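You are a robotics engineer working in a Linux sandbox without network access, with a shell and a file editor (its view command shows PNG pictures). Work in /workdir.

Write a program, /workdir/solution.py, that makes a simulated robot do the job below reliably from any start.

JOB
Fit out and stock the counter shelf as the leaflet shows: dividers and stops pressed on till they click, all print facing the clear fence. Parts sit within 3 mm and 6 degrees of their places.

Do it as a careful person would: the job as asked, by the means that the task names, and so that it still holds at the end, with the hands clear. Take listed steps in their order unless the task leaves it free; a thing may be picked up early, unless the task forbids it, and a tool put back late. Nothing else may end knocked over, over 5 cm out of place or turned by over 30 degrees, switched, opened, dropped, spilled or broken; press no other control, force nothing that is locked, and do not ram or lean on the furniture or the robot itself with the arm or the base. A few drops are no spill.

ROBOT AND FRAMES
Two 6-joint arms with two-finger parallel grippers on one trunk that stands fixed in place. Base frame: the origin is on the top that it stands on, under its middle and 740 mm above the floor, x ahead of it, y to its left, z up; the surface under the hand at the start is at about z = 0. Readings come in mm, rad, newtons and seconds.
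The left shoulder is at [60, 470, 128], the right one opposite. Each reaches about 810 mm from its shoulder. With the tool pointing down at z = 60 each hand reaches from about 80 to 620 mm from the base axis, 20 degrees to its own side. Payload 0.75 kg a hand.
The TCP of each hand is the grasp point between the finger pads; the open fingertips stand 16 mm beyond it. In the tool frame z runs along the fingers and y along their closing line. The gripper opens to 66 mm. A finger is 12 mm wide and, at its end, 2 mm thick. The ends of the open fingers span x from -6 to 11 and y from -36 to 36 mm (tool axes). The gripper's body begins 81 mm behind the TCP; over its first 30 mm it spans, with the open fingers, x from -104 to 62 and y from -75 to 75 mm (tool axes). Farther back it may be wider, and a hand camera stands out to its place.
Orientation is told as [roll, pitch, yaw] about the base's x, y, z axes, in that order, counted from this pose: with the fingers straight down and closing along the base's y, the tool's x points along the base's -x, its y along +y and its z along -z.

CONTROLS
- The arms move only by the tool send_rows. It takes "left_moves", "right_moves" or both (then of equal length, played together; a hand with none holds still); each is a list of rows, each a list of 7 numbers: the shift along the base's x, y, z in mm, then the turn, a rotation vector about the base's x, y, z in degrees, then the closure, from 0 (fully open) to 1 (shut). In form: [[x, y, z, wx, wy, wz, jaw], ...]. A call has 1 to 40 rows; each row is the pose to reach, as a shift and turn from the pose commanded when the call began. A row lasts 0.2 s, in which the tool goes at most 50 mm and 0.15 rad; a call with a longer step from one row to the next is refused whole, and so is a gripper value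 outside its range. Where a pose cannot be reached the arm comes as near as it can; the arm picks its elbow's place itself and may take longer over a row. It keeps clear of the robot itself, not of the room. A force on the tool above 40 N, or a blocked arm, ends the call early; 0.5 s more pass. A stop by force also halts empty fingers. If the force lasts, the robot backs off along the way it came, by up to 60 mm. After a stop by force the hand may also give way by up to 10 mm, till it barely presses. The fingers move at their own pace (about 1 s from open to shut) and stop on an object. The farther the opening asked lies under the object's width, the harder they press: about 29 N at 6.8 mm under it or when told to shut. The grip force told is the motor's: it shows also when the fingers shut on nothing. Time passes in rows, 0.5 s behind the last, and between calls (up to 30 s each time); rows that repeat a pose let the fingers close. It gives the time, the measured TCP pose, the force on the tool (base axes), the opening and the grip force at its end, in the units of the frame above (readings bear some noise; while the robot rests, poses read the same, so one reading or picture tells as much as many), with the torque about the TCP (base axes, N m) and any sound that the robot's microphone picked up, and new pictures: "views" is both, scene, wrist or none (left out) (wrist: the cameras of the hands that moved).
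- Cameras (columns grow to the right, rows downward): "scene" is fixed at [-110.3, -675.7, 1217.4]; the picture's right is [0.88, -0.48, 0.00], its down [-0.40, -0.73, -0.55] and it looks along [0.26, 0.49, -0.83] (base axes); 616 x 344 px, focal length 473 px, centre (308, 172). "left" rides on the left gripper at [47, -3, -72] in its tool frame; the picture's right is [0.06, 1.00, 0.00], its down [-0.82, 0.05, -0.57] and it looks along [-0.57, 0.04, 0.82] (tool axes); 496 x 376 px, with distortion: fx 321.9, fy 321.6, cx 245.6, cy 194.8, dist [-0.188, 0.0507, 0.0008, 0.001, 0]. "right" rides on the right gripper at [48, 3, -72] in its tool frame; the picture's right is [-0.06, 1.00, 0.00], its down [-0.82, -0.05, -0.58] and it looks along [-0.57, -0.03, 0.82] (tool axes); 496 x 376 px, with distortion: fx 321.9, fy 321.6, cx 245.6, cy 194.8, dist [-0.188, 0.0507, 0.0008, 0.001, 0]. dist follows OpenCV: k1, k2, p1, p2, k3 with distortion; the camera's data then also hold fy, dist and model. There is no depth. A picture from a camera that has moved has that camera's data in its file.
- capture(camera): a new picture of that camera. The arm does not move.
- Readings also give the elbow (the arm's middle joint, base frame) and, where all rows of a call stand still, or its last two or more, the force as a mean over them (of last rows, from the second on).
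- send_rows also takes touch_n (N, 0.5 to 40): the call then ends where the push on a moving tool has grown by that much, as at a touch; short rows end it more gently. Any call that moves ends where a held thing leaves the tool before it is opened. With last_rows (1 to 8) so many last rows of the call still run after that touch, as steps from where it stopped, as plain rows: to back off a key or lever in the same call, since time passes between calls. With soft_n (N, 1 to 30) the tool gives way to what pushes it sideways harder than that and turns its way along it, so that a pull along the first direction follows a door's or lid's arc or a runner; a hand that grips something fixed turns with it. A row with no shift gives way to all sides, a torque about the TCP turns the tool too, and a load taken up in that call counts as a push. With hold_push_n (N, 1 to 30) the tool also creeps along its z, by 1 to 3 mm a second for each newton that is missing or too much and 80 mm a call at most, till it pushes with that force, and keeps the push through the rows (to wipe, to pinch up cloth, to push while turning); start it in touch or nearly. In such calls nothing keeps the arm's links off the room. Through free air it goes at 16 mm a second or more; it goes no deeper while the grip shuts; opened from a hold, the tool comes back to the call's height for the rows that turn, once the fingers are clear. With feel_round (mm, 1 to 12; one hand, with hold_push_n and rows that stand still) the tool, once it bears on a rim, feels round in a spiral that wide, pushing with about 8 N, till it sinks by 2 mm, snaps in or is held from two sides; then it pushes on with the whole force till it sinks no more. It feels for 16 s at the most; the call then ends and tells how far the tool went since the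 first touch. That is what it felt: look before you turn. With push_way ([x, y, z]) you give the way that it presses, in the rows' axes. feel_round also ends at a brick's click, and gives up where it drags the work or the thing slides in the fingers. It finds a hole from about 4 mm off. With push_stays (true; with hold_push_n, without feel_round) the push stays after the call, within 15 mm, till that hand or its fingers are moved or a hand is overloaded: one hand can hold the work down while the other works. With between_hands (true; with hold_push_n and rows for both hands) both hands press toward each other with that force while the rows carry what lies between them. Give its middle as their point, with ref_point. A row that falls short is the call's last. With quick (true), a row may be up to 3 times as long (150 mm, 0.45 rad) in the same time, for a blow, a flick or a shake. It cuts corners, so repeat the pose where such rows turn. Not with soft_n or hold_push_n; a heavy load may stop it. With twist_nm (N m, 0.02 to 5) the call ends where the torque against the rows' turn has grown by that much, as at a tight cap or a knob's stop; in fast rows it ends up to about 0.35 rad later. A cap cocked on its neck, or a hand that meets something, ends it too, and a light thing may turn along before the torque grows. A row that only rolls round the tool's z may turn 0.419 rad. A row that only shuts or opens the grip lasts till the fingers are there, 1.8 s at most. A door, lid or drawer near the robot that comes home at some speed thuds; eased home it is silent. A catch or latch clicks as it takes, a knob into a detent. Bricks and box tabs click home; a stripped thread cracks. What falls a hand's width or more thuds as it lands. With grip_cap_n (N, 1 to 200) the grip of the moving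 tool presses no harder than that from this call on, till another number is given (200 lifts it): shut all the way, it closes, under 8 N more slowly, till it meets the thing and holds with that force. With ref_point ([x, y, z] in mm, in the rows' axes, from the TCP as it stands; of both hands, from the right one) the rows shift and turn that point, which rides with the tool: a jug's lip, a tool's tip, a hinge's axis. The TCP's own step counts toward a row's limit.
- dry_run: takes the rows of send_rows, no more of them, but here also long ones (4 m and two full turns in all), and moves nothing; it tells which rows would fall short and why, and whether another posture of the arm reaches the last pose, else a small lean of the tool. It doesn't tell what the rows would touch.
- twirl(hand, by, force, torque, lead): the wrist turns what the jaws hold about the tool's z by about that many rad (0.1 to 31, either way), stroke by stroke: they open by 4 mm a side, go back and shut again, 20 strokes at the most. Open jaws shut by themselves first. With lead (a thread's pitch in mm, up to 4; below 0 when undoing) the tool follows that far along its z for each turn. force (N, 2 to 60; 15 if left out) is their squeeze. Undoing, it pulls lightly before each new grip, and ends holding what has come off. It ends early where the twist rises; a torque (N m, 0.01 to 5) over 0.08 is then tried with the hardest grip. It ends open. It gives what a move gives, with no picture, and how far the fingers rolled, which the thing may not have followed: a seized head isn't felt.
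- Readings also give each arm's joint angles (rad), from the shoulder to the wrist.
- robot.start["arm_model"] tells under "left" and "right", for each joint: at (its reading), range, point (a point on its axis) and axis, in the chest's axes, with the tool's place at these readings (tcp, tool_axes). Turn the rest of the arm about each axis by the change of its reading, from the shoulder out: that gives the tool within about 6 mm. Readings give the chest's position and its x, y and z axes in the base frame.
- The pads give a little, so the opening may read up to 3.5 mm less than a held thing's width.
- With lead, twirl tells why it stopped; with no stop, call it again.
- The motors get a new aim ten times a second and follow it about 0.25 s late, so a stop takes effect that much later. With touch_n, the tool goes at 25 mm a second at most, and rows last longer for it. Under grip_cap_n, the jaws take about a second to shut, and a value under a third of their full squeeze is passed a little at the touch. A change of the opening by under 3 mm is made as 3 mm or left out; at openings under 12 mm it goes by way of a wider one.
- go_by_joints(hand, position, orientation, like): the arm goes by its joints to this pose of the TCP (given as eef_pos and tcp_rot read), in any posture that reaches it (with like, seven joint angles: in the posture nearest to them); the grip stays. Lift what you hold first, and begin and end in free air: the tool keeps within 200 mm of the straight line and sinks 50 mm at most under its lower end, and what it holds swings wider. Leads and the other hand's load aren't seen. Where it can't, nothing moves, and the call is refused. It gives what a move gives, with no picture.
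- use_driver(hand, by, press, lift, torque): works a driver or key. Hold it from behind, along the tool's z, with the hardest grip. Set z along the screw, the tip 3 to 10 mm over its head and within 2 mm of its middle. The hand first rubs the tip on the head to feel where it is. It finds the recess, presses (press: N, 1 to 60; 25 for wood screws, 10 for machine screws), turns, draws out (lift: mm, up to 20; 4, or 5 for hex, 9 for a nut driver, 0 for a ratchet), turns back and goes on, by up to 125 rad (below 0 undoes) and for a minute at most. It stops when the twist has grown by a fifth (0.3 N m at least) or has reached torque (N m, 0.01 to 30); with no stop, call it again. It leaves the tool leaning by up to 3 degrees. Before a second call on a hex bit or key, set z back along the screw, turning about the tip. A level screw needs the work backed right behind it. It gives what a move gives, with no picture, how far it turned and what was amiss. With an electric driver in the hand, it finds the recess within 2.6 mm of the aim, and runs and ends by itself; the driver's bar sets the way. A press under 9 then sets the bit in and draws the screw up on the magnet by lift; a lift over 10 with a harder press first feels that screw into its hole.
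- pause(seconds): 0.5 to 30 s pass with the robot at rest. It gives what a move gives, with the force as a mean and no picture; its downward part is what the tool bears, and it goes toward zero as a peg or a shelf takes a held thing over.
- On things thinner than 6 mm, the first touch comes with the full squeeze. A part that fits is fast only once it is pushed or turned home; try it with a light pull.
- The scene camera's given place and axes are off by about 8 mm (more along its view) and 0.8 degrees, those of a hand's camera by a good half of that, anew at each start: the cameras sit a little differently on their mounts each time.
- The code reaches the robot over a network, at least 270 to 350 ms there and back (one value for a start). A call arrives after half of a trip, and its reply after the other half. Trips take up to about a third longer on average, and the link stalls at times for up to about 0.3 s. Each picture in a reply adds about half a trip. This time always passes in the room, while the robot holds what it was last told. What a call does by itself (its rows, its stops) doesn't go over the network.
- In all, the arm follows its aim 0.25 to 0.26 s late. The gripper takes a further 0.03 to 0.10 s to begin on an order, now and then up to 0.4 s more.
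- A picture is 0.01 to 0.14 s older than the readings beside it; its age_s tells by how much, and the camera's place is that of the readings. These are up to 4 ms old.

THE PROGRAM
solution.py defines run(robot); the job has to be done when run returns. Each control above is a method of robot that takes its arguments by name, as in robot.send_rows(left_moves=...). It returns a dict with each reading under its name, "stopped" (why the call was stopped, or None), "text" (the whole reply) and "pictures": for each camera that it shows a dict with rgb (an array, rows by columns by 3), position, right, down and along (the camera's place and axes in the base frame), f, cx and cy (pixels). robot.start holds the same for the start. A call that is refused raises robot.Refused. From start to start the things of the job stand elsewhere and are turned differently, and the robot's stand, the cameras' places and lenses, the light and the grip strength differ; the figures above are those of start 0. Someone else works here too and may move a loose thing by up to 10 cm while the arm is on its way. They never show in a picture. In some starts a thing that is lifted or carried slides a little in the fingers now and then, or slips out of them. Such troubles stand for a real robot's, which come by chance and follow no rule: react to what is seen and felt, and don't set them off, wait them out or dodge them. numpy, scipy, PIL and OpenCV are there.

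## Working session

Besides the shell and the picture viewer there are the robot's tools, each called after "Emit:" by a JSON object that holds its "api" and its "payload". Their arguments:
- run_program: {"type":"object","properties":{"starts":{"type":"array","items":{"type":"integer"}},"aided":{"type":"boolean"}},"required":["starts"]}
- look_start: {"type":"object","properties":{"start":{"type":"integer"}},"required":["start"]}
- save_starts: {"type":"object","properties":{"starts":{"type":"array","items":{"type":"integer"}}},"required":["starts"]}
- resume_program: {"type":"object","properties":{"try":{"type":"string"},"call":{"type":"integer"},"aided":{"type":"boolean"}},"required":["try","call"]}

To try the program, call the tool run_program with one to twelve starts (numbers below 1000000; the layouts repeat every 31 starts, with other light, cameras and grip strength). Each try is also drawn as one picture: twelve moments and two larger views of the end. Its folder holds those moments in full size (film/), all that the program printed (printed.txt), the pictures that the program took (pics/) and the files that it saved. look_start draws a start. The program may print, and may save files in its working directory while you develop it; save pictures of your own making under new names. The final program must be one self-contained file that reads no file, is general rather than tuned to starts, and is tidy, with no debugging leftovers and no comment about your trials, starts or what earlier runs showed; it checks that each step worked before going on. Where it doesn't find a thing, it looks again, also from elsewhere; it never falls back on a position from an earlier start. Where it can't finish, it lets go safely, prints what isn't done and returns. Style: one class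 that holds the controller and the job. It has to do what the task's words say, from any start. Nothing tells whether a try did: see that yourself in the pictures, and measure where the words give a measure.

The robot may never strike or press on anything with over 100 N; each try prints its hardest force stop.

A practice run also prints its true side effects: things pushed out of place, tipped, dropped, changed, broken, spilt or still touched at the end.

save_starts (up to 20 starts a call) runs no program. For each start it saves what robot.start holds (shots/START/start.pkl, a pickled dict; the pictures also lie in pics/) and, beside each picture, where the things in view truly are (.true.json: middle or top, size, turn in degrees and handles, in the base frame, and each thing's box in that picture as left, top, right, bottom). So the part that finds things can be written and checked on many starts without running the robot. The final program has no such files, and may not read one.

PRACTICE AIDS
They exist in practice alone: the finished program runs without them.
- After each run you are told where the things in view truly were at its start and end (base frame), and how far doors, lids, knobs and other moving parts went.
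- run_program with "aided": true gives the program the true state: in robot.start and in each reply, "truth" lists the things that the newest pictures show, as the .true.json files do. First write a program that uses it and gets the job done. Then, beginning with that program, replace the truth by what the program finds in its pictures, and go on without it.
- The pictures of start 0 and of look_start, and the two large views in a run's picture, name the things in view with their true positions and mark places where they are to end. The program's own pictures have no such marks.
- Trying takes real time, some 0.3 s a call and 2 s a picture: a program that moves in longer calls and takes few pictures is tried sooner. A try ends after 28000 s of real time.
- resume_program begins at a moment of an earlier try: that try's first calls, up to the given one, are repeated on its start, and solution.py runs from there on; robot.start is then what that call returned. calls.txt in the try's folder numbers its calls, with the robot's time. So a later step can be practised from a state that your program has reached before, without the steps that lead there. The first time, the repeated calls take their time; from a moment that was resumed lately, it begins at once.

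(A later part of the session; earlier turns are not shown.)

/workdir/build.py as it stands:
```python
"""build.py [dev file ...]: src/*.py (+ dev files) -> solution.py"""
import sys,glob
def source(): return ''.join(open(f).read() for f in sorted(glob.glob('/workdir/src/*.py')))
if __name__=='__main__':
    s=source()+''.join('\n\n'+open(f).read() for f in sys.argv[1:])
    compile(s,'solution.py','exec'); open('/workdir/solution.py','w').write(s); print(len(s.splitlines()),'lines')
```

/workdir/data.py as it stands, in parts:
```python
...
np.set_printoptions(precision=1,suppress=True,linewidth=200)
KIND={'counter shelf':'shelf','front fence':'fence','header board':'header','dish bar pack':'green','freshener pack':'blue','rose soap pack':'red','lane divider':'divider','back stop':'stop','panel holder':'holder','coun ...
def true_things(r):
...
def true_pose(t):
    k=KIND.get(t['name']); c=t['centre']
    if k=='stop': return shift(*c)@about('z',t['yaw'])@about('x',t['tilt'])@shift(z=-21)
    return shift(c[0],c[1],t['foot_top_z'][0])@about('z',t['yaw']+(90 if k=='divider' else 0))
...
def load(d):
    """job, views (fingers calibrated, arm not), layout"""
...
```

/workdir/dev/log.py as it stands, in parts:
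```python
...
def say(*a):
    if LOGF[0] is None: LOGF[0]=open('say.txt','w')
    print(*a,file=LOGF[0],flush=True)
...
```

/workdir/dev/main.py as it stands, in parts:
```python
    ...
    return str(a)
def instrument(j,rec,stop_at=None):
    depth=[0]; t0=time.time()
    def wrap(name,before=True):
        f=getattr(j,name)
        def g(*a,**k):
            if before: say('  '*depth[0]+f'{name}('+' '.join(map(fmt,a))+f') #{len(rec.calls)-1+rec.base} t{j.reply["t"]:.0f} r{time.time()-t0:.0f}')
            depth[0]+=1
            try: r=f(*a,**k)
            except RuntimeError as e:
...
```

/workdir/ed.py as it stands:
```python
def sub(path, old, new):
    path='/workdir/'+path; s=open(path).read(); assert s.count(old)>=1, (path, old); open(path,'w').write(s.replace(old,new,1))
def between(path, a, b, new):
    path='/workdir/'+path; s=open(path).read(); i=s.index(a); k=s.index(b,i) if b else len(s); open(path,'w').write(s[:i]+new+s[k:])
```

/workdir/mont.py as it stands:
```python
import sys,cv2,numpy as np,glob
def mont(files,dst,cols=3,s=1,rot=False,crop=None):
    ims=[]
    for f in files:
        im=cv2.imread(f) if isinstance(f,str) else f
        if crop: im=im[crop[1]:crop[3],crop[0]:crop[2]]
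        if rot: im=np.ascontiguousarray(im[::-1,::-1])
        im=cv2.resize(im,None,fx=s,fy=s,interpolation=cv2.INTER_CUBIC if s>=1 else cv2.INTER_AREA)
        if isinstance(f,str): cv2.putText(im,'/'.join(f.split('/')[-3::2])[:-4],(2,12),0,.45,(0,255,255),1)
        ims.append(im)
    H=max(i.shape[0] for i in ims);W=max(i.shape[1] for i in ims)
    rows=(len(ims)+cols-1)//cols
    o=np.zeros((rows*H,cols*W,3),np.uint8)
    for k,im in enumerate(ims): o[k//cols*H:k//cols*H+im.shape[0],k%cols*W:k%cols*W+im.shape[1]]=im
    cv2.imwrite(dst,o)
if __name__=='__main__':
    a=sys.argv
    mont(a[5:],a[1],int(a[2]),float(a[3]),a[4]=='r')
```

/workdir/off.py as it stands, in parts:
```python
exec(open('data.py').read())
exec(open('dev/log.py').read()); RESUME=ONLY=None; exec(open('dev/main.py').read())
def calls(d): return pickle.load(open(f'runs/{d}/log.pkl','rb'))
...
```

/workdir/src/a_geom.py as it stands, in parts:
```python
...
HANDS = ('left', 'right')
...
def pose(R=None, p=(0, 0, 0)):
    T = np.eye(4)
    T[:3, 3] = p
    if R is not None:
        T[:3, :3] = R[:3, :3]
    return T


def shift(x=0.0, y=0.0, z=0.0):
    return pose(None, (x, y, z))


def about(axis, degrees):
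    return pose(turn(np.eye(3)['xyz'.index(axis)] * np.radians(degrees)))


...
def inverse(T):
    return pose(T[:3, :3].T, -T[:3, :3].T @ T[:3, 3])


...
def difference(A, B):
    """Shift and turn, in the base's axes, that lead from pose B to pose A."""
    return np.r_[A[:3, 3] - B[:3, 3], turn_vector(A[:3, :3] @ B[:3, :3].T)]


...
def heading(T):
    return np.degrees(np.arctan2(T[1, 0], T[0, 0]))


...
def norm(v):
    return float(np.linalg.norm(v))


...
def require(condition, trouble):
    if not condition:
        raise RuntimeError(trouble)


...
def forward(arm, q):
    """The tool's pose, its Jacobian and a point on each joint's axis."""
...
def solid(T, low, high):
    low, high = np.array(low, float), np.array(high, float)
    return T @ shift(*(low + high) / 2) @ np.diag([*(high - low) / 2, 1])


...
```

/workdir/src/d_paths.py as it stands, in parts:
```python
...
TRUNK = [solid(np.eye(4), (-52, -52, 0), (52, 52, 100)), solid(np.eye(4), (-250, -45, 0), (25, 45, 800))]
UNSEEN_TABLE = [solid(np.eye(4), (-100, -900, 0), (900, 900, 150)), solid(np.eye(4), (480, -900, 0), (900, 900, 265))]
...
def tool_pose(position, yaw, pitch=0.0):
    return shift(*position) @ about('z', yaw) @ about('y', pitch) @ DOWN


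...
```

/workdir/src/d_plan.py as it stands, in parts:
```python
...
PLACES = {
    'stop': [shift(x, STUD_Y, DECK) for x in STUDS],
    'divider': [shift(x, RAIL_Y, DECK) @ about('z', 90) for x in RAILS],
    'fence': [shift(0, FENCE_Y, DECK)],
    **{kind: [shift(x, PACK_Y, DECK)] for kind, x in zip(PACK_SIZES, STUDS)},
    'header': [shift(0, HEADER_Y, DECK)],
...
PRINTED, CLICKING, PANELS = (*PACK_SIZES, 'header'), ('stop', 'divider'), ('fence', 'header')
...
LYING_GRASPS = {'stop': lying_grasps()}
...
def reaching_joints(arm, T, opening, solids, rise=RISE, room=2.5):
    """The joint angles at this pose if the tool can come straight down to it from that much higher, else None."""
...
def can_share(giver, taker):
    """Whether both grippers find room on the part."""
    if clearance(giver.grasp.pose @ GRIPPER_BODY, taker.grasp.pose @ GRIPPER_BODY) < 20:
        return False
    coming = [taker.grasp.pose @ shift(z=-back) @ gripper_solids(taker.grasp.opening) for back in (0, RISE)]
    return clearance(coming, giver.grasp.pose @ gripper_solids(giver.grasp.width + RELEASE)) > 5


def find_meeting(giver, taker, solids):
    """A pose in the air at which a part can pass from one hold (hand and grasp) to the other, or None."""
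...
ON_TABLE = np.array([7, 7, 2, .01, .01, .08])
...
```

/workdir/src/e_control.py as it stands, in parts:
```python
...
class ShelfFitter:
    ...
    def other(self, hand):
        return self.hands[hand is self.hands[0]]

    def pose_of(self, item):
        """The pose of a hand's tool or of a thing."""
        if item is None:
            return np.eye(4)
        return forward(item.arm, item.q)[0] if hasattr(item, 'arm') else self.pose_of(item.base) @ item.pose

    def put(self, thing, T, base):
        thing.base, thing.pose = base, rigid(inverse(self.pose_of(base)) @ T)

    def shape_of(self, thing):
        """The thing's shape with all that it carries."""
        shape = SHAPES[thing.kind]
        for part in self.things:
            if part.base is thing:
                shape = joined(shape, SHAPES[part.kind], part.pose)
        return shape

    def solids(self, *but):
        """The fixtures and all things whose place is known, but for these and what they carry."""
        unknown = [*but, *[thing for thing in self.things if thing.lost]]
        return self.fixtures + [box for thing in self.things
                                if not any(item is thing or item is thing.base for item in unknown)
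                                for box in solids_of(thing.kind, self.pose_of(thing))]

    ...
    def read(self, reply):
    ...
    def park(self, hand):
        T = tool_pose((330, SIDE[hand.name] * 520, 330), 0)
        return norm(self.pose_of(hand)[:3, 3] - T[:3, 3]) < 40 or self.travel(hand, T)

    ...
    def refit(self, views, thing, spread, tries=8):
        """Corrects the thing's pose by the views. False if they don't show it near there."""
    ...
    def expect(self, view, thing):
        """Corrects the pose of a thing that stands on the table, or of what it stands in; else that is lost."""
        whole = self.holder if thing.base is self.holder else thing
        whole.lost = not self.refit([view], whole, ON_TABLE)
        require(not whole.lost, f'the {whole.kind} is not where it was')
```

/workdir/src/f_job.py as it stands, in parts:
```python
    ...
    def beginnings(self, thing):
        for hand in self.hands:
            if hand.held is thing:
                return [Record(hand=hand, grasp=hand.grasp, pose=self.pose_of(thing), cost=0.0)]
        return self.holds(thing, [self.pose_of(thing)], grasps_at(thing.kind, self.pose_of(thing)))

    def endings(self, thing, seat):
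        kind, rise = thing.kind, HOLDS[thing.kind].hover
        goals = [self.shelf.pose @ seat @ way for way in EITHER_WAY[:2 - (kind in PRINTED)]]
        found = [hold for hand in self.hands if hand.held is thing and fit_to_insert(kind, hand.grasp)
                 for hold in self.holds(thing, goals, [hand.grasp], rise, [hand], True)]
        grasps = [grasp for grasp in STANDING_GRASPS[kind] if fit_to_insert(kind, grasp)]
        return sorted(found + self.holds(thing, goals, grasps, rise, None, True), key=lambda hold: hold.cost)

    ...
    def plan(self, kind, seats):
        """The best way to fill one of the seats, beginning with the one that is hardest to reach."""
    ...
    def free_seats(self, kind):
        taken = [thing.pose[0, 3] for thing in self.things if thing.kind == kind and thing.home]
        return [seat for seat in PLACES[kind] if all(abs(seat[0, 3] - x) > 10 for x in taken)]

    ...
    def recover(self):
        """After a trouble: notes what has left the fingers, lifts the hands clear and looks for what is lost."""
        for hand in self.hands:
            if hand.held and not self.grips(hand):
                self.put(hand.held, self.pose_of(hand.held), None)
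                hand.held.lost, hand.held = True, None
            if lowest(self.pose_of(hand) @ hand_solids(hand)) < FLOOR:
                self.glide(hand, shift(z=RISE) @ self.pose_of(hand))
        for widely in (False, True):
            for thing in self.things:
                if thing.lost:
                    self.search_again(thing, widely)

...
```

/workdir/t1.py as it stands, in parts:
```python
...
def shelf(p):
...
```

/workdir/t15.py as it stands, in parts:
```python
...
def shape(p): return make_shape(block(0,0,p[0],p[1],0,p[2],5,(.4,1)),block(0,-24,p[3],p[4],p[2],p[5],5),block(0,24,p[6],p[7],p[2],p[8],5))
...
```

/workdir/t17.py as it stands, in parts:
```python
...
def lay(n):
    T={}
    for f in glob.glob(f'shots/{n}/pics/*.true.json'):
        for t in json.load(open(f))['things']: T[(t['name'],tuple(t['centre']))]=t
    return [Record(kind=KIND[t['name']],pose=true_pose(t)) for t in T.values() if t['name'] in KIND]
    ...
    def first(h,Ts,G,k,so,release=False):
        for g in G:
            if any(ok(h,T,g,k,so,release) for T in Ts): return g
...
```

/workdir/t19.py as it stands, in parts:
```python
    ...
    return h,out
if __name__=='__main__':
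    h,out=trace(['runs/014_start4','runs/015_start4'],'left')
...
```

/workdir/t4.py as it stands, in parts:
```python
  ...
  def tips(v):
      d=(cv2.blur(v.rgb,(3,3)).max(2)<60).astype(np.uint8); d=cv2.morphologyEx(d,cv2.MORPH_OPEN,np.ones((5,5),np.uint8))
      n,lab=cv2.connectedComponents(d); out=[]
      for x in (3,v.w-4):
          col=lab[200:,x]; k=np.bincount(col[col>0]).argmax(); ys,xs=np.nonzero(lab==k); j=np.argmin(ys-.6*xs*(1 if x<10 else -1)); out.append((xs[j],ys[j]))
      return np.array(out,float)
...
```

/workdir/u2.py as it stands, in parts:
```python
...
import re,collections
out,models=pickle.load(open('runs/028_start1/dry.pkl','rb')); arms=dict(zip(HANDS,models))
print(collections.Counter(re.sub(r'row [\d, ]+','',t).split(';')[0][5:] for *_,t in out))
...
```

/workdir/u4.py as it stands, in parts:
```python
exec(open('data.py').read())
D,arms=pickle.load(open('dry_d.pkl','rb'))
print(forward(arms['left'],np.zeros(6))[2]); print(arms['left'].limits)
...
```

```bash
cd /workdir && python3 - <<'E'
from ed import *
sub('src/e_control.py','''    def shape_of(self''','''    def lose(self, thing):
        self.put(thing, self.pose_of(thing), None)
        thing.lost, thing.home = True, False

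    def shape_of(self''')
between('src/e_control.py',"        whole.lost = not self.refit([view], whole, ON_TABLE)",None,'''        if not self.refit([view], whole, ON_TABLE):
            self.lose(whole)
        require(not whole.lost, f'the {whole.kind} is not where it was')
''')
sub('src/f_job.py',"""                self.put(hand.held, self.pose_of(hand.held), None)
                hand.held.lost, hand.held = True, None
""","""                self.lose(hand.held)
                hand.held = None
""")
E
cat > w1.py <<'E'
"""offline planner on true layouts"""
exec(open('data.py').read())
import json
exec(open('dev/main.py').read().split('def instrument')[0])
class Fake:
    def __init__(s,n): s.start=pickle.load(open(f'shots/{n}/start.pkl','rb'))
    def dry_run(s,**k): return {'text':'ok'}
def lay(n):
    T={}
    for f in glob.glob(f'shots/{n}/pics/*.true.json'):
        for t in json.load(open(f))['things']: T[(t['name'],tuple(t['centre']))]=t
    return list(T.values())
def setup(n):
    global bare_table
    j=ShelfFitter(Fake(n)); L=lay(n); other=[]
    for t in L:
        k=KIND.get(t['name']); T=true_pose(t)
        if k=='leaflet': j.fixtures=[f for f in j.fixtures if not any(f is u for u in UNSEEN_TABLE)]+[solid(T@shift(0,-96)@about('x',-28),(-218,-3,0),(218,90,303))]
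        elif k is None: other.append(T[:2,3])
        elif k not in PANELS:
            th=[x for x in j.things if x.kind==k and x.lost][0]; th.pose=T; th.lost=False
    for t in L:
        if t['name']=='header board':
            T=true_pose(t); h=j.things[3]
            if (inverse(j.holder.pose)@T)[1,3]<0: j.holder.pose=j.holder.pose@about('z',180)
            j.put(h,T,j.holder)
    for th in j.things: th.print_known=True
    def bare_table(v,cells):
        b=np.ones(cells.shape[:2])
        for o in other: b[np.linalg.norm(cells[...,:2]-o,axis=2)<70]=0
        return b
    return j
if __name__=='__main__':
  for n in map(int,sys.argv[1:]):
    j=setup(n); o=[]; t0=time.time()
    for k in PLACES:
        o.append('|'+k[:2])
        for _ in range(9):
            if not j.free_seats(k): break
            try: w=j.plan(k,j.free_seats(k))
            except RuntimeError as e:
                o.append(f'!!{e}'); th=[t for t in j.things if t.kind==k and not t.home]
                for t,s in zip(th,j.free_seats(k)): t.base,t.pose,t.home,t.lost=j.shelf,s,True,False
                break
            if w.spot is not None: w.thing.pose=w.spot; o.append(f'{w.first.hand.name[0]}S{w.cost:.0f}')
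            else: w.thing.base,w.thing.pose,w.thing.home=j.shelf,w.seat,True; o.append(w.first.hand.name[0]+('H' if w.meeting is not None else '')+f'{w.cost:.0f}')
    print(n,' '.join(o),f'({time.time()-t0:.0f}s)',flush=True)
E
(python3 w1.py $(seq 0 2 30) > o0.txt 2>&1 &  python3 w1.py $(seq 1 2 30) > o1.txt 2>&1; wait); sort -n o0.txt o1.txt
```

```text
0 |st lH8 lH8 lH10 |di l0 lS8 r0 lS8 r0 l0 |fe r11 |gr rS18 r0 |bl r0 |re r0 |he r0 (19s)
<string>:1461: RuntimeWarning: overflow encountered in multiply
<string>:1461: RuntimeWarning: overflow encountered in multiply
1 |st !!no hand reaches the place of the stop |di !!no hand reaches the place of the divider |fe !!no hand reaches the place of the fence |gr !!no hand reaches the place of the green |bl !!no hand reaches the place of the blue |re !!no hand reaches the place of the red |he !!no hand reaches the place of the header (3s)
2 |st lH8 rS32 lH10 rS32 lH8 |di r21 r0 r1 lS8 r0 |fe lH15 |gr r0 |bl r0 |re r2 |he r1 (16s)
3 |st rH8 lH8 lH8 |di l0 lS8 r0 l0 l0 |fe r11 |gr r0 |bl r0 |re r1 |he r19 (16s)
4 |st lH8 lH8 lH10 |di lS8 r0 l0 l0 l0 |fe r11 |gr r0 |bl r1 |re r0 |he r0 (17s)
5 |st !!no hand reaches the place of the stop |di !!no hand reaches the place of the divider |fe !!no hand reaches the place of the fence |gr !!no hand reaches the place of the green |bl !!no hand reaches the place of the blue |re !!no hand reaches the place of the red |he !!no hand reaches the place of the header (3s)
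6 |st lH8 lH8 lH8 |di lS8 r0 l0 l0 l0 |fe r11 |gr r1 |bl r0 |re r0 |he r0 (23s)
7 |st lH8 lH8 rH8 |di lS8 r0 lS8 r0 l4 l0 |fe r11 |gr r0 |bl r0 |re r0 |he r0 (23s)
8 |st !!no hand reaches the place of the stop |di !!no hand reaches the place of the divider |fe !!no hand reaches the place of the fence |gr !!no hand reaches the place of the green |bl !!no hand reaches the place of the blue |re !!no hand reaches the place of the red |he !!no hand reaches the place of the header (4s)
9 |st lH8 lH8 rH9 |di l0 lS8 r0 lS8 r0 l0 |fe l15 |gr r0 |bl r7 |re !!a red was not found |he r0 (17s)
10 |st !!no hand reaches the place of the stop |di !!no hand reaches the place of the divider |fe !!no hand reaches the place of the fence |gr !!no hand reaches the place of the green |bl !!no hand reaches the place of the blue |re !!no hand reaches the place of the red |he !!no hand reaches the place of the header (3s)
11 |st !!no hand reaches the place of the stop |di !!no hand reaches the place of the divider |fe !!no hand reaches the place of the fence |gr !!no hand reaches the place of the green |bl !!no hand reaches the place of the blue |re !!no hand reaches the place of the red |he !!no hand reaches the place of the header (4s)
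12 |st !!no hand reaches the place of the stop |di !!no hand reaches the place of the divider |fe !!no hand reaches the place of the fence |gr !!no hand reaches the place of the green |bl !!no hand reaches the place of the blue |re !!no hand reaches the place of the red |he !!no hand reaches the place of the header (3s)
13 |st lH8 lH8 lH8 |di l6 l6 l0 l0 |fe r11 |gr r1 |bl r0 |re r0 |he !!there is no way to bring the header to its place (16s)
14 |st lH8 lH8 lH12 |di lS10 r4 l0 l0 l0 |fe rH14 |gr r0 |bl rS13 r0 |re r1 |he !!there is no way to bring the header to its place (32s)
15 |st !!no hand reaches the place of the stop |di !!no hand reaches the place of the divider |fe !!no hand reaches the place of the fence |gr !!no hand reaches the place of the green |bl !!no hand reaches the place of the blue |re !!no hand reaches the place of the red |he !!no hand reaches the place of the header (3s)
16 |st !!no hand reaches the place of the stop |di !!no hand reaches the place of the divider |fe !!no hand reaches the place of the fence |gr !!no hand reaches the place of the green |bl !!no hand reaches the place of the blue |re !!no hand reaches the place of the red |he !!no hand reaches the place of the header (4s)
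17 |st !!no hand reaches the place of the stop |di !!no hand reaches the place of the divider |fe !!no hand reaches the place of the fence |gr !!no hand reaches the place of the green |bl !!no hand reaches the place of the blue |re !!no hand reaches the place of the red |he !!no hand reaches the place of the header (4s)
18 |st lH8 lH8 lH8 |di lH20 l0 l0 l0 |fe r11 |gr r0 |bl r0 |re r0 |he r0 (33s)
19 |st !!no hand reaches the place of the stop |di !!no hand reaches the place of the divider |fe !!no hand reaches the place of the fence |gr !!no hand reaches the place of the green |bl !!no hand reaches the place of the blue |re !!no hand reaches the place of the red |he !!no hand reaches the place of the header (4s)
20 |st lH8 lH8 !!a stop was not found |di !!no hand reaches the place of the divider |fe r11 |gr r0 |bl r0 |re r0 |he r0 (9s)
21 |st !!no hand reaches the place of the stop |di !!no hand reaches the place of the divider |fe !!no hand reaches the place of the fence |gr !!no hand reaches the place of the green |bl !!no hand reaches the place of the blue |re !!no hand reaches the place of the red |he !!no hand reaches the place of the header (4s)
22 |st lH8 lH10 rH8 |di lS8 r0 lS8 r0 l0 l0 |fe r11 |gr rS10 l4 |bl r0 |re r2 |he r0 (17s)
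23 |st !!no hand reaches the place of the stop |di !!no hand reaches the place of the divider |fe !!no hand reaches the place of the fence |gr !!no hand reaches the place of the green |bl !!no hand reaches the place of the blue |re !!no hand reaches the place of the red |he !!no hand reaches the place of the header (4s)
24 |st lH8 lH8 rH8 |di l0 lS8 r0 lS8 r0 l0 |fe r11 |gr !!there is no way to bring the green to its place |bl r0 |re r0 |he r0 (20s)
25 |st !!no hand reaches the place of the stop |di !!no hand reaches the place of the divider |fe !!no hand reaches the place of the fence |gr !!no hand reaches the place of the green |bl !!no hand reaches the place of the blue |re !!no hand reaches the place of the red |he !!no hand reaches the place of the header (4s)
26 |st rH8 lH8 lH8 |di l0 l8 lS8 r0 l0 |fe r11 |gr r4 |bl r0 |re r0 |he r0 (15s)
27 |st !!no hand reaches the place of the stop |di !!no hand reaches the place of the divider |fe !!no hand reaches the place of the fence |gr !!no hand reaches the place of the green |bl !!no hand reaches the place of the blue |re !!no hand reaches the place of the red |he !!no hand reaches the place of the header (4s)
28 |st !!no hand reaches the place of the stop |di !!no hand reaches the place of the divider |fe !!no hand reaches the place of the fence |gr !!no hand reaches the place of the green |bl !!no hand reaches the place of the blue |re !!no hand reaches the place of the red |he !!no hand reaches the place of the header (4s)
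29 |st lH8 lH8 lH8 |di lH20 l0 l0 l0 |fe r11 |gr rS25 l1 |bl r0 |re r3 |he r7 (31s)
30 |st !!no hand reaches the place of the stop |di !!no hand reaches the place of the divider |fe !!no hand reaches the place of the fence |gr !!no hand reaches the place of the green |bl !!no hand reaches the place of the blue |re !!no hand reaches the place of the red |he !!no hand reaches the place of the header (3s)
```

```bash
cd /workdir && sed -i "s/j=ShelfFitter(Fake(n)); L=lay(n); other=\[\]/j=ShelfFitter(Fake(n)); L=lay(n); other=[]; j.fixtures=list(j.body)/; s/j.fixtures=\[f for f in j.fixtures if not any(f is u for u in UNSEEN_TABLE)\]+/j.fixtures=j.fixtures+/" w1.py && python3 build.py && sed -n 1461p solution.py; (python3 w1.py 1 5 8 10 11 12 15 16 > o0.txt 2>&1 &  python3 w1.py 17 19 21 23 25 27 28 30 > o1.txt 2>&1; wait); sort -n o0.txt o1.txt
```

```text
1760 lines
        room = 6 * cv2.distanceTransform(cv2.morphologyEx(bare, cv2.MORPH_CLOSE, np.ones((3, 3))), cv2.DIST_L2, 3)
<string>:1461: RuntimeWarning: overflow encountered in multiply
<string>:1461: RuntimeWarning: overflow encountered in multiply
1 |st lH8 lH8 lH9 |di lS9 r0 l0 l0 l0 |fe lH15 |gr r7 |bl r0 |re rS8 l1 |he r0 (37s)
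5 |st lH8 lH8 lH11 |di r0 r0 lS8 r0 l4 |fe r11 |gr r0 |bl r0 |re r0 |he r0 (19s)
8 |st lH8 lH9 rH8 |di lS8 r0 l1 lS8 r0 l0 |fe lH15 |gr !!there is no way to bring the green to its place |bl r0 |re r0 |he r0 (25s)
10 |st lH8 lH8 lH8 |di r1 l1 lS8 r0 l0 |fe !!there is no way to bring the fence to its place |gr r0 |bl r0 |re r0 |he r1 (17s)
11 |st lH8 lH8 lH8 |di lH20 l0 l0 l0 |fe r11 |gr r7 |bl l0 |re r3 |he r0 (28s)
12 |st lH19 lH10 !!there is no way to bring the stop to its place |di l0 lS8 r0 l1 l1 |fe r11 |gr r0 |bl l0 |re r4 |he !!there is no way to bring the header to its place (16s)
15 |st lH11 lH8 lH13 |di l2 l0 l0 l0 |fe lH15 |gr r0 |bl r0 |re rS10 r4 |he !!there is no way to bring the header to its place (19s)
16 |st lH8 lH8 lH9 |di l0 lH20 l0 l0 |fe rH15 |gr r2 |bl r0 |re r0 |he r0 (23s)
17 |st lH8 lH8 lH8 |di lS8 r0 lS8 r0 l0 l0 |fe rH15 |gr r0 |bl lS13 r1 |re r0 |he r0 (25s)
19 |st lH8 lH8 !!a stop was not found |di l6 l4 l0 l0 |fe !!there is no way to bring the fence to its place |gr r0 |bl r0 |re r0 |he !!there is no way to bring the header to its place (16s)
21 |st lH8 lH8 lH8 |di lH20 l0 l0 l0 |fe rH14 |gr r5 |bl r0 |re r1 |he r0 (31s)
23 |st lH10 lH8 lH8 |di l0 l0 l0 l0 |fe rH18 |gr rS8 l0 |bl rS12 l0 |re r0 |he r2 (19s)
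25 |st lH8 lH8 rH8 |di lS8 r0 lS8 r0 l4 l0 |fe l15 |gr r8 |bl r0 |re r0 |he r0 (22s)
27 |st lH8 lH12 rH11 |di lS8 r0 lS8 r0 l4 l0 |fe r11 |gr r0 |bl r0 |re r0 |he r0 (24s)
28 |st lH8 lH8 lH8 |di !!no hand reaches the place of the divider |fe r11 |gr r0 |bl lS8 r1 |re r0 |he r0 (13s)
30 |st lH10 lH8 lH9 |di lS11 r4 l0 l0 l0 |fe !!there is no way to bring the fence to its place |gr rS8 l0 |bl rS8 l0 |re rS9 l2 |he r0 (21s)
```

```bash
cd /workdir && cat > w2.py <<'E'
exec(open('w1.py').read().split("if __name__")[0])
def upto(j,kind):
    for k in PLACES:
        if k==kind: return
        for t,s in zip([t for t in j.things if t.kind==k],PLACES[k]): t.base,t.pose,t.home,t.lost=j.shelf,s,True,False
def dg(h):
    g=h.grasp; lean=np.degrees(np.arctan2(g.pose[0,2],-g.pose[2,2])); return f'{h.hand.name[0]}(x{g.tips[0]:.0f},l{lean:.0f},{"+" if g.pose[1,1]>0 else "-"},c{h.cost:.0f})'
def brief(H):
    o=''
    for n in HANDS:
        h=[x for x in H if x.hand.name==n]; o+=f' {n}:{len(h)} '+' '.join(map(dg,h[:4]))
        if h: o+=f' x{min(x.grasp.tips[0] for x in h):.0f}..{max(x.grasp.tips[0] for x in h):.0f}'
    return o
def pol(T): return ' '.join(f'r{np.hypot(T[0,3]-60,T[1,3]-s*470):.0f}/{np.arctan2(-s*(T[1,3]-s*470),T[0,3]-60):.2f}' for s in (1,-1))
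if __name__=='__main__':
  for a in sys.argv[1:]:
    n,k=a.split(':'); j=setup(int(n)); upto(j,k); print('==',n,k,'shelf',j.shelf.pose[:2,3],round(heading(j.shelf.pose)))
    th=[t for t in j.things if t.kind==k and not t.lost]
    for t in th[:3 if k=='stop' else 1]: T=j.pose_of(t); print(' from',T[:2,3],round(heading(T)),pol(T),brief(j.beginnings(t)))
    for s in PLACES[k]: T=j.shelf.pose@s; print(' to',T[:2,3],pol(T),brief(j.endings(th[0],s)))
E
python3 w2.py 0:green 8:green 24:green 10:fence 19:fence 30:fence 12:header 13:header 14:header 15:header 19:header 12:stop 20:divider 28:divider 2:stop 2>&1 | grep -v Warn
```

```text
== 0 green shelf [260. -50.] -90
 from [ 192. -293.] -169 r774/1.40 r221/0.93  left:0  right:6 r(x-25,l40,+,c10) r(x-25,l40,-,c10) r(x-25,l45,+,c12) r(x-25,l45,-,c12) x-25..-25
 to [227.4  29. ] r472/1.21 r526/1.25  left:111 l(x0,l0,+,c0) l(x0,l-0,-,c0) l(x0,l5,+,c0) l(x0,l-5,+,c0) x-25..25 right:83 r(x0,l0,+,c0) r(x0,l-0,-,c0) r(x0,l5,+,c0) r(x0,l-5,+,c0) x-25..25
== 8 green shelf [ 260. -100.] -90
 from [ 108. -193.] 80 r665/1.50 r281/1.40  left:0  right:0 
 to [227.4 -21. ] r519/1.24 r479/1.21  left:88 l(x0,l0,+,c0) l(x0,l-0,-,c0) l(x0,l5,+,c0) l(x0,l-5,+,c0) x-25..25 right:107 r(x0,l0,+,c0) r(x0,l-0,-,c0) r(x0,l5,+,c0) r(x0,l-5,+,c0) x-25..25
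== 24 green shelf [260. -50.] -90
 from [  21. -132.] -118 r603/1.64 r340/1.69  left:0  right:0 
 to [227.4  29. ] r472/1.21 r526/1.25  left:111 l(x0,l0,+,c0) l(x0,l-0,-,c0) l(x0,l5,+,c0) l(x0,l-5,+,c0) x-25..25 right:83 r(x0,l0,+,c0) r(x0,l-0,-,c0) r(x0,l5,+,c0) r(x0,l-5,+,c0) x-25..25
== 10 fence shelf [203. -99.] 108
 from [ 0. 24.] 180 r450/1.70 r498/1.69  left:0  right:0 
 to [264.1 -79.2] r586/1.22 r441/1.09  left:108 l(x0,l5,+,c0) l(x0,l-5,-,c0) l(x0,l10,+,c0) l(x0,l-10,-,c0) x-105..105 right:448 r(x0,l0,+,c0) r(x0,l-0,-,c0) r(x0,l5,+,c0) r(x0,l5,+,c0) x-105..105
== 19 fence shelf [265.  -8.] -15
 from [ 0. 24.] 180 r450/1.70 r498/1.69  left:0  right:0 
 to [248.4 -70. ] r572/1.24 r442/1.13  left:102 l(x0,l5,+,c0) l(x0,l-5,-,c0) l(x-30,l-15,+,c1) l(x30,l15,-,c1) x-105..105 right:338 r(x0,l0,+,c0) r(x0,l-0,-,c0) r(x0,l5,+,c0) r(x0,l5,+,c0) x-105..105
== 30 fence shelf [225.  56.] -142
 from [ 459.1 -161.3] -94 r747/1.01 r505/0.66  left:6 l(x-95,l35,-,c10) l(x-85,l40,+,c11) l(x-105,l35,+,c11) l(x-105,l35,-,c11) x-105..-85 right:0 
 to [185.5 106.6] r384/1.24 r590/1.36  left:300 l(x0,l0,+,c0) l(x0,l-0,-,c0) l(x0,l5,+,c0) l(x0,l5,+,c0) x-105..105 right:0 
== 12 header shelf [170. -20.] 98
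 from [ 498. -154.] -90 r762/0.96 r540/0.62  left:0  right:111 r(x0,l0,+,c0) r(x0,l-0,-,c0) r(x0,l-5,+,c0) r(x0,l-5,-,c0) x-60..60
 to [103.9 -29.3] r501/1.48 r443/1.47  left:0  right:2 r(x-60,l35,-,c12) r(x-60,l35,+,c16) x-60..-60
== 13 header shelf [243. -14.] -23
 from [ 501. -207.] -92 r808/0.99 r513/0.54  left:0  right:149 r(x0,l0,+,c0) r(x0,l-0,-,c0) r(x0,l5,+,c0) r(x0,l-5,+,c0) x-60..60
 to [269.1  47.4] r471/1.11 r558/1.19  left:147 l(x0,l0,+,c0) l(x0,l-0,-,c0) l(x0,l5,+,c0) l(x0,l-5,+,c0) x-60..60 right:0 
== 14 header shelf [234.  12.] 36
 from [ 490. -238.] -94 r828/1.02 r489/0.49  left:0  right:179 r(x0,l0,+,c0) r(x0,l-0,-,c0) r(x0,l5,+,c0) r(x0,l-5,+,c0) x-60..60
 to [194.8  66. ] r426/1.25 r553/1.32  left:130 l(x0,l0,+,c0) l(x0,l-0,-,c0) l(x0,l5,+,c0) l(x0,l-5,+,c0) x-60..60 right:0 
== 15 header shelf [343.  28.] 3
 from [ 452. -235.] -94 r807/1.06 r457/0.54  left:0  right:198 r(x0,l0,+,c0) r(x0,l-0,-,c0) r(x0,l5,+,c0) r(x0,l-5,+,c0) x-60..60
 to [339.5  94.6] r468/0.93 r630/1.11  left:187 l(x0,l0,+,c0) l(x0,l-0,-,c0) l(x0,l5,+,c0) l(x0,l-5,+,c0) x-60..60 right:0 
== 19 header shelf [265.  -8.] -15
 from [ 517. -136.] -91 r759/0.92 r566/0.63  left:0  right:77 r(x0,l-10,+,c0) r(x20,l-5,+,c1) r(x20,l-10,+,c1) r(x20,l-10,-,c1) x-60..60
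 to [282.3  56.4] r470/1.08 r571/1.17  left:161 l(x0,l0,+,c0) l(x0,l-0,-,c0) l(x0,l5,+,c0) l(x0,l-5,+,c0) x-60..60 right:0 
== 12 stop shelf [170. -20.] 98
 from [495.3  37. ] 107 r614/0.78 r668/0.86  left:0  right:0 
 from [341.3 385.8] -48 r294/0.29 r901/1.25  left:134 l(x0,l180,-,c0) l(x0,l-180,+,c0) l(x0,l180,-,c0) l(x0,l-180,-,c0) x0..0 right:0 
 from [470.4 156.6] 45 r516/0.65 r749/0.99  left:30 l(x0,l-158,-,c1) l(x0,l-164,-,c1) l(x0,l-145,-,c1) l(x0,l-167,-,c1) x0..0 right:0 
 to [180.  -98.4] r581/1.36 r391/1.26  left:0  right:38 r(x0,l0,+,c0) r(x0,l0,+,c0) r(x0,l-0,-,c0) r(x0,l-0,-,c0) x0..0
 to [167.6 -10.2] r492/1.35 r472/1.34  left:0  right:22 r(x0,l-15,+,c1) r(x0,l15,-,c1) r(x0,l15,+,c2) r(x0,l-15,-,c2) x0..0
 to [156.6  68. ] r413/1.33 r547/1.39  left:10 l(x0,l-30,+,c5) l(x0,l30,-,c5) l(x0,l30,+,c6) l(x0,l-30,-,c6) x0..0 right:4 r(x0,l30,-,c11) r(x0,l-30,+,c11) r(x0,l30,+,c14) r(x0,l-30,-,c14) x0..0
== 20 divider shelf [ 232. -112.] -14
 from [420.  98.] -29 r518/0.80 r672/1.01  left:63 l(x0,l0,+,c0) l(x0,l-0,-,c0) l(x0,l5,+,c0) l(x0,l-5,+,c0) x-38..38 right:0 
 to [102.5 -79.4] r551/1.49 r393/1.46  left:0  right:0 
 to [ 208.3 -105.8] r595/1.32 r393/1.18  left:24 l(x0,l-10,+,c0) l(x0,l10,-,c0) l(x0,l10,+,c1) l(x0,l-10,-,c1) x0..0 right:36 r(x0,l0,+,c0) r(x0,l-0,-,c0) r(x0,l5,+,c0) r(x0,l-5,+,c0) x0..0
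 to [ 275.3 -122.5] r630/1.22 r409/1.02  left:14 l(x0,l-20,+,c2) l(x0,l20,-,c2) l(x0,l25,+,c3) l(x0,l-25,+,c3) x0..0 right:50 r(x0,l0,+,c0) r(x0,l0,+,c0) r(x0,l-0,-,c0) r(x0,l-0,-,c0) x0..0
 to [ 361.6 -144. ] r684/1.11 r444/0.82  left:0  right:58 r(x0,l0,+,c0) r(x0,l0,+,c0) r(x0,l-0,-,c0) r(x0,l-0,-,c0) x0..0
== 28 divider shelf [236. -50.] -12
 from [252. 106.] 25 r412/1.09 r607/1.25  left:78 l(x0,l0,+,c0) l(x0,l-0,-,c0) l(x0,l5,+,c0) l(x0,l-5,+,c0) x-38..38 right:4 r(x0,l15,+,c8) r(x-38,l5,+,c13) r(x38,l25,+,c13) r(x38,l25,-,c18) x-38..38
 to [105.5 -22. ] r494/1.48 r450/1.47  left:0  right:0 
 to [212.1 -44.6] r537/1.28 r452/1.23  left:38 l(x0,l0,+,c0) l(x0,l0,+,c0) l(x0,l-0,-,c0) l(x0,l-0,-,c0) x0..0 right:34 r(x0,l0,+,c0) r(x0,l-0,-,c0) r(x0,l5,+,c0) r(x0,l-5,+,c0) x0..0
 to [279.6 -59. ] r573/1.18 r466/1.08  left:28 l(x0,l5,+,c0) l(x0,l-5,+,c0) l(x0,l-5,-,c0) l(x0,l5,-,c0) x0..0 right:42 r(x0,l0,+,c0) r(x0,l0,+,c0) r(x0,l-0,-,c0) r(x0,l-0,-,c0) x0..0
 to [366.6 -77.5] r627/1.06 r498/0.91  left:14 l(x0,l-20,+,c2) l(x0,l20,-,c2) l(x0,l25,+,c3) l(x0,l-25,+,c3) x0..0 right:46 r(x0,l0,+,c0) r(x0,l0,+,c0) r(x0,l-0,-,c0) r(x0,l-0,-,c0) x0..0
== 2 stop shelf [ 141. -244.] 126
 from [341.4 -73.2] -159 r612/1.09 r486/0.95  left:23 l(x0,l180,-,c0) l(x0,l0,-,c1) l(x0,l-114,+,c1) l(x0,l114,-,c1) x0..0 right:135 r(x0,l180,-,c0) r(x0,l-180,+,c0) r(x0,l180,-,c0) r(x0,l-180,-,c0) x0..0
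 from [ 390.1 -223.7] 75 r768/1.13 r412/0.64  left:0  right:161 r(x0,l180,-,c0) r(x0,l-180,+,c0) r(x0,l180,-,c0) r(x0,l-180,-,c0) x0..0
 from [ 406.4 -139.4] 108 r701/1.05 r479/0.76  left:0  right:138 r(x0,l180,-,c0) r(x0,l-180,+,c0) r(x0,l180,-,c0) r(x0,l-180,-,c0) x0..0
 to [ 186.6 -308.5] r789/1.41 r205/0.91  left:0  right:12 r(x0,l0,+,c0) r(x0,l0,+,c0) r(x0,l-0,-,c0) r(x0,l-0,-,c0) x0..0
 to [ 134.3 -236.5] r710/1.47 r245/1.26  left:0  right:18 r(x0,l0,+,c0) r(x0,l0,+,c0) r(x0,l-0,-,c0) r(x0,l-0,-,c0) x0..0
 to [  87.9 -172.6] r643/1.53 r299/1.48  left:0  right:14 r(x0,l-20,+,c2) r(x0,l20,-,c2) r(x0,l20,+,c2) r(x0,l-20,-,c2) x0..0
```

```bash
cd /workdir && cat > u5.py <<'E'
exec(open('data.py').read())
D,arms=pickle.load(open('dry_d.pkl','rb'))
np.set_printoptions(precision=3)
B=np.array([np.r_[q[:3],T[:3,3],name=='left'] for name,mode,q,T,bad,last in D if bad and mode==1])
L=np.array([np.r_[q[:3],T[:3,3],name=='left'] for name,mode,q,T,bad,last in D if last and mode==1])
print(len(B),np.percentile(B[:,0],[0,5,25,50,75,95,100]),np.percentile(L[:,0],[0,5,25,50,75,95,100]))
print(B[np.argsort(B[:,0])][:8]); print(L[np.argsort(-L[:,0])][:8])
B0=np.array([q[0] for name,mode,q,T,bad,last in D if not bad]); print(B0.min(),B0.max())
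out,_=pickle.load(open('runs/028_start1/dry.pkl','rb'))
import re,collections
print(collections.Counter(re.sub(r'[-\d.]+','',t.split(';')[-1]) for *_,t in out if 'short' in t))
E
python3 u5.py; python3 - <<'E'
import pickle
S=pickle.load(open('/workdir/shots/0/start.pkl','rb')); print(S['text'][:1500])
E
```

```text
231 [1.34  1.342 1.353 1.362 1.371 1.395 1.466] [1.287 1.312 1.324 1.335 1.343 1.355 1.376]
[[   1.34     0.303    1.926  190.    -126.245   20.       0.   ]
 [   1.34     0.638    1.068  130.     -54.001  100.       1.   ]
 [   1.34     0.439    1.113  170.       1.392  180.       1.   ]
 [   1.34     0.352    1.273  120.       2.905  180.       0.   ]
 [   1.341   -0.002    2.169  130.     171.01    60.       1.   ]
 [   1.341    0.17     1.537  200.      53.494  180.       1.   ]
 [   1.341    0.518    1.391  170.       0.599   60.       0.   ]
 [   1.341    0.112    1.615  130.      42.984  180.       1.   ]]
[[   1.376   -0.549    2.772   60.    -243.204   60.       0.   ]
 [   1.37    -0.147    2.544  140.    -292.569   20.       0.   ]
 [   1.369   -0.825    2.744   20.    -290.489  100.       0.   ]
 [   1.364   -0.419    2.451   60.     242.403  100.       1.   ]
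 [   1.362    0.004    2.365  150.    -244.672   20.       0.   ]
 [   1.361   -0.131    2.163  120.    -187.702  100.       0.   ]
 [   1.358   -0.133    2.434   20.    -192.034   60.       0.   ]
 [   1.358   -0.399    2.591  150.    -297.497   60.       0.   ]]
-1.1347351522247033 1.4555880930503422
Counter({' no clear posture reaches the last pose from here)': 521, ' it does with the tool turned by [, , ] rad about the base axes)': 18, ' another posture of the arm reaches the last pose)': 4})
t: 0.0
left_eef_pos: [282.6, 214.0, 308.8]
left_tcp_rot: [0.014, 0.012, -0.003]
left_contact_force: [0.0, -0.9, -0.6]
left_moment: [0.0, -0.01, 0.0]
left_opening: 66.0
left_grip_force: 0.1
left_joint angles: [0.855, -0.017, 0.0, 1.321, 0.0, 1.859, 0.852]
left_elbow: [95.2, 429.1, 429.0]
right_eef_pos: [284.5, -38.4, 234.6]
right_tcp_rot: [-0.019, 0.014, 0.011]
right_contact_force: [0.6, 0.6, 0.0]
right_moment: [-0.03, -0.01, 0.02]
right_opening: 66.0
right_grip_force: 0.1
right_joint angles: [1.089, 0.52, 0.0, 0.798, 0.003, 1.848, 1.079]
right_elbow: [153.0, -291.9, 359.1]
chest position: [-0.1, -0.0, 128.0]
chest axes: [[1.0, 0.0004, 0.0], [-0.0004, 1.0, 0.0], [0.0, 0.0, 1.0]]
```

Emit:
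{"api": "look_start", "payload": {"start": 24}}

```text
t: 0.0
left_eef_pos: [362.5, 207.3, 213.9]
left_tcp_rot: [0.014, 0.014, -0.002]
left_contact_force: [0.3, -0.1, 0.1]
left_moment: [-0.02, -0.01, 0.01]
left_opening: 65.9
left_grip_force: 0.1
left_joint angles: [0.716, 0.154, 0.0, 1.424, 0.0, 1.585, 0.712]
left_elbow: [139.2, 401.2, 415.0]
right_eef_pos: [341.5, -84.9, 240.8]
right_tcp_rot: [-0.019, 0.014, 0.007]
right_contact_force: [-0.6, 0.5, -0.1]
right_moment: [0.0, 0.04, 0.01]
right_opening: 65.9
right_grip_force: 0.0
right_joint angles: [0.939, 0.476, 0.0, 0.848, 0.0, 1.841, 0.932]
right_elbow: [172.9, -316.0, 367.1]
chest position: [0.0, 0.0, 128.0]
chest axes: [[1.0, 0.0004, 0.0], [-0.0004, 1.0, 0.0], [0.0, 0.0, 1.0]]
pictures: runs/029_start24/pics/000_scene.png, runs/029_start24/pics/000_right.png, runs/029_start24/pics/000_left.png
```

View /workdir/runs/029_start24/pics/000_scene.png

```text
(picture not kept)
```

```bash
cd /workdir && cat > dev/x5.py <<'E'
def run(robot):
    j=ShelfFitter(robot)
    for h in j.hands: j.park(h)
    h=j.hands[1]; s=-1
    def dry(Ts):
        start=forward(h.model,h.aim)[0]
        rows=[[*map(float,np.r_[e[:3],np.degrees(e[3:])]),0.] for e in [difference(T,start) for T in Ts]]
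        try: return robot.dry_run(right_moves=rows)['text']
        except robot.Refused as e: return 'refused '+str(e)
    for r,z in ((280,200),(340,60)):
      for q0 in (-2.2,-1.6,-1.3,1.3,1.36,1.45,1.57,1.7,1.9,2.2):
        T=tool_pose((60+r*np.cos(q0),-470+r*np.sin(q0),z),np.degrees(q0)); say(r,z,q0,dry([T]))
    for p in ((75,-27,60),(100,-36,60),(150,-54,60)):
        for yaw in (0,90,180): say(p,yaw,dry([tool_pose(p,yaw)]))
    for q0 in (1.3,1.45,1.57,1.7):
        p=[60+300*np.cos(q0),-470+300*np.sin(q0),220.]
        try: r=robot.go_by_joints(hand='right',position=[float(x) for x in p],orientation=[0,0,float(q0)]); say(q0,r['right_joint angles'],r['right_eef_pos'],r['stopped'])
        except robot.Refused as e: say(q0,'refused',e)
E
python3 build.py dev/log.py dev/x5.py
```

```text
1818 lines
```

Emit:
{"api": "run_program", "payload": {"starts": [24]}}

```text
start 24: the program ran to its end; ended at 23 s after 35 calls; force stops 0; side effects: none; picture: runs/030_start24/film.png
truly, at the start (base frame, mm): counter shelf middle [260.0, -50.0, 19.0], turned -90.0 degrees; front fence middle [407.0, -268.0, 25.0], turned -81.0 degrees; header board middle [454.0, -261.0, 76.0], turned -81.0 degrees; dish bar pack middle [21.0, -132.0, 34.0], turned -118.0 degrees; freshener pack middle [331.0, -354.0, 45.0], turned 87.0 degrees; rose soap pack middle [258.0, -442.0, 38.0], turned -3.0 degrees; lane divider middle [151.0, 143.0, 28.0], turned -106.0 degrees; lane divider middle [207.0, 204.0, 28.0], turned -92.0 degrees; lane divider middle [309.0, 247.0, 28.0], turned -91.0 degrees; lane divider middle [299.0, 169.0, 28.0], turned -95.0 degrees; back stop middle [445.0, -46.0, 6.0], turned 136.0 degrees; back stop middle [414.0,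 258.0, 6.0], turned -1.0 degrees; back stop middle [399.0, 85.0, 6.0], turned 17.0 degrees; figure three tile middle [345.0, 443.0, 35.0], turned -90.0 degrees; panel holder middle [431.0, -265.0, 13.0], turned -81.0 degrees; counter shelf leaflet middle [618.0, 42.0, 133.0], turned -90.0 degrees
truly, at the end (base frame, mm): counter shelf middle [260.0, -50.0, 19.0], turned -90.0 degrees; front fence middle [407.0, -268.0, 25.0], turned -81.0 degrees; header board middle [454.0, -261.0, 76.0], turned -81.0 degrees; dish bar pack middle [21.0, -132.0, 34.0], turned -118.0 degrees; freshener pack middle [331.0, -354.0, 45.0], turned 87.0 degrees; rose soap pack middle [258.0, -442.0, 38.0], turned -3.0 degrees; lane divider middle [151.0, 143.0, 28.0], turned -106.0 degrees; lane divider middle [207.0, 204.0, 28.0], turned -92.0 degrees; lane divider middle [309.0, 247.0, 28.0], turned -91.0 degrees; lane divider middle [299.0, 169.0, 28.0], turned -95.0 degrees; back stop middle [445.0, -46.0, 6.0], turned 136.0 degrees; back stop middle [414.0, 258.0, 6.0], turned -1.0 degrees; back stop middle [399.0, 85.0, 6.0], turned 17.0 degrees; figure five tile middle [275.0, 515.0, 35.0], turned -90.0 degrees; figure four tile middle [275.0, 467.0, 35.0], turned -90.0 degrees; figure three tile middle [345.0, 443.0, 35.0], turned -90.0 degrees
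```

```bash
cd /workdir && cat runs/030*/say.txt | sed 's/right hand would fall short: //; s/the arm would meet the robot.s //'
```

```text
280 200 -2.2 row 1 (row 1: body; short by 259.0 mm and 1.187 rad; no clear posture reaches the last pose from here)
280 200 -1.6 row 1 (row 1: body; short by 144.0 mm and 0.593 rad; no clear posture reaches the last pose from here)
280 200 -1.3 row 1 (row 1: body; short by 59.0 mm and 0.244 rad; no clear posture reaches the last pose from here; it does with the tool turned by [-0.07, 0.244, 0.0] rad about the base axes)
280 200 1.3 every row is in reach
280 200 1.36 every row is in reach
280 200 1.45 row 1 (row 1: body; short by 38.0 mm and 0.14 rad; no clear posture reaches the last pose from here; it does with the tool turned by [-0.157, 0.209, 0.0] rad about the base axes)
280 200 1.57 row 1 (row 1: body; short by 80.0 mm and 0.279 rad; no clear posture reaches the last pose from here; it does with the tool turned by [0.0, 0.524, 0.0] rad about the base axes)
280 200 1.7 row 1 (row 1: body; short by 121.0 mm and 0.436 rad; no clear posture reaches the last pose from here)
280 200 1.9 row 1 (row 1: body; short by 173.0 mm and 0.646 rad; no clear posture reaches the last pose from here)
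280 200 2.2 row 1 (row 1: body; short by 231.0 mm and 0.96 rad; no clear posture reaches the last pose from here)
340 60 -2.2 row 1 (row 1: body; short by 342.0 mm and 1.274 rad; no clear posture reaches the last pose from here)
340 60 -1.6 row 1 (row 1: body; short by 203.0 mm and 0.663 rad; no clear posture reaches the last pose from here)
340 60 -1.3 row 1 (row 1: body; short by 89.0 mm and 0.279 rad; no clear posture reaches the last pose from here; it does with the tool turned by [-0.14, 0.506, 0.0] rad about the base axes)
340 60 1.3 every row is in reach
340 60 1.36 row 1 (row 1: body; short by 6.0 mm and 0.017 rad; no clear posture reaches the last pose from here; it does with the tool turned by [-0.14, 0.227, 0.0] rad about the base axes)
340 60 1.45 row 1 (row 1: body; short by 58.0 mm and 0.175 rad; no clear posture reaches the last pose from here; it does with the tool turned by [0.035, 0.262, 0.0] rad about the base axes)
340 60 1.57 row 1 (row 1: body; short by 118.0 mm and 0.332 rad; no clear posture reaches the last pose from here; it does with the tool turned by [0.0, 0.524, 0.0] rad about the base axes)
340 60 1.7 row 1 (row 1: body; short by 172.0 mm and 0.506 rad; no clear posture reaches the last pose from here)
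340 60 1.9 row 1 (row 1: body; short by 235.0 mm and 0.75 rad; no clear posture reaches the last pose from here)
340 60 2.2 row 1 (row 1: body; short by 305.0 mm and 1.065 rad; no clear posture reaches the last pose from here)
(75, -27, 60) 0 row 1 (row 1: body; short by 152.0 mm and 0.0 rad; no clear posture reaches the last pose from here; it does with the tool turned by [0.0, 0.524, 0.017] rad about the base axes)
(75, -27, 60) 90 row 1 (row 1: body; short by 143.0 mm and 0.367 rad; no clear posture reaches the last pose from here; it does with the tool turned by [0.0, 0.524, 0.0] rad about the base axes)
(75, -27, 60) 180 row 1 (row 1: body; short by 149.0 mm and 0.75 rad; no clear posture reaches the last pose from here; it does with the tool turned by [0.0, 0.524, -0.017] rad about the base axes)
(100, -36, 60) 0 row 1 (row 1: body; short by 111.0 mm and 0.0 rad; no clear posture reaches the last pose from here; it does with the tool turned by [0.0, 0.524, 0.017] rad about the base axes)
(100, -36, 60) 90 row 1 (row 1: body; short by 102.0 mm and 0.279 rad; no clear posture reaches the last pose from here; it does with the tool turned by [0.0, 0.524, 0.0] rad about the base axes)
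(100, -36, 60) 180 row 1 (row 1: body; short by 107.0 mm and 0.576 rad; no clear posture reaches the last pose from here; it does with the tool turned by [0.0, 0.524, -0.017] rad about the base axes)
(150, -54, 60) 0 row 1 (row 1: body; short by 18.0 mm and 0.0 rad; no clear posture reaches the last pose from here; it does with the tool turned by [-0.192, 0.192, 0.0] rad about the base axes)
(150, -54, 60) 90 row 1 (row 1: body; short by 8.0 mm and 0.017 rad; no clear posture reaches the last pose from here; it does with the tool turned by [-0.192, 0.192, 0.0] rad about the base axes)
(150, -54, 60) 180 row 1 (row 1: body; short by 11.0 mm and 0.07 rad; no clear posture reaches the last pose from here; it does with the tool turned by [0.262, 0.0, 0.0] rad about the base axes)
1.3 [1.292, -0.194, 0.0, 1.815, 0.002, 1.524, -0.003] [142.3, -182.2, 219.0] None
1.45 refused it found no way there; nothing moved
1.57 refused it found no way there; nothing moved
1.7 refused it found no way there; nothing moved
```

```bash
cd /workdir && cat > w3.py <<'E'
exec(open('w2.py').read().split("\nif __name__=='__main__':\n  for a")[0])
j=setup(13); upto(j,'header'); th=j.things[3]
F=j.beginnings(th); L=j.endings(th,PLACES['header'][0])
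pairs=sorted(itertools.product(F,L),key=lambda p:p[0].cost+p[1].cost)
t0=time.time(); ok=[(i,p) for i,p in enumerate(pairs) if can_share(*p)]; print(len(pairs),len(ok),time.time()-t0)
for i,p in ok[:5]: print(i,dg(p[0]),dg(p[1]),find_meeting(*p,np.array(j.solids(th))) is not None)
j=setup(12); th=[t for t in j.things if t.kind=='stop' and abs(t.pose[0,3]-495)<25][0]; so=np.array(j.solids(th))
for lim in (.55,.4):
  h=j.hands[0]; h.arm.limits[2,0]=lim
  for so_,rise in ((so,40),(so,15),(np.array(TRUNK),40)): print(lim,rise,sum(reaching_joints(h.arm,th.pose@g.pose,g.opening,so_,rise) is not None for g in LYING_GRASPS['stop']))
j=setup(30); upto(j,'fence'); print([(t.kind,j.pose_of(t)[:2,3].round().tolist()) for t in j.things if not t.home])
E
python3 w3.py
```

```text
21903 291 3.347058057785034
12953 r(x40,l-25,+,c5) l(x-40,l15,-,c3) True
13454 r(x40,l-20,+,c4) l(x-60,l5,-,c4) True
13552 r(x60,l-20,+,c6) l(x-40,l5,-,c2) True
13967 r(x60,l-15,+,c5) l(x-40,l15,-,c3) True
14136 r(x40,l-25,+,c5) l(x-20,l25,+,c3) True
0.55 40 0
0.55 15 0
0.55 40 40
0.4 40 0
0.4 15 0
0.4 40 47
[('shelf', [225.0, 56.0]), ('holder', [483.0, -163.0]), ('fence', [459.0, -161.0]), ('header', [507.0, -165.0]), ('green', [387.0, -253.0]), ('blue', [243.0, -255.0]), ('red', [176.0, -356.0])]
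```

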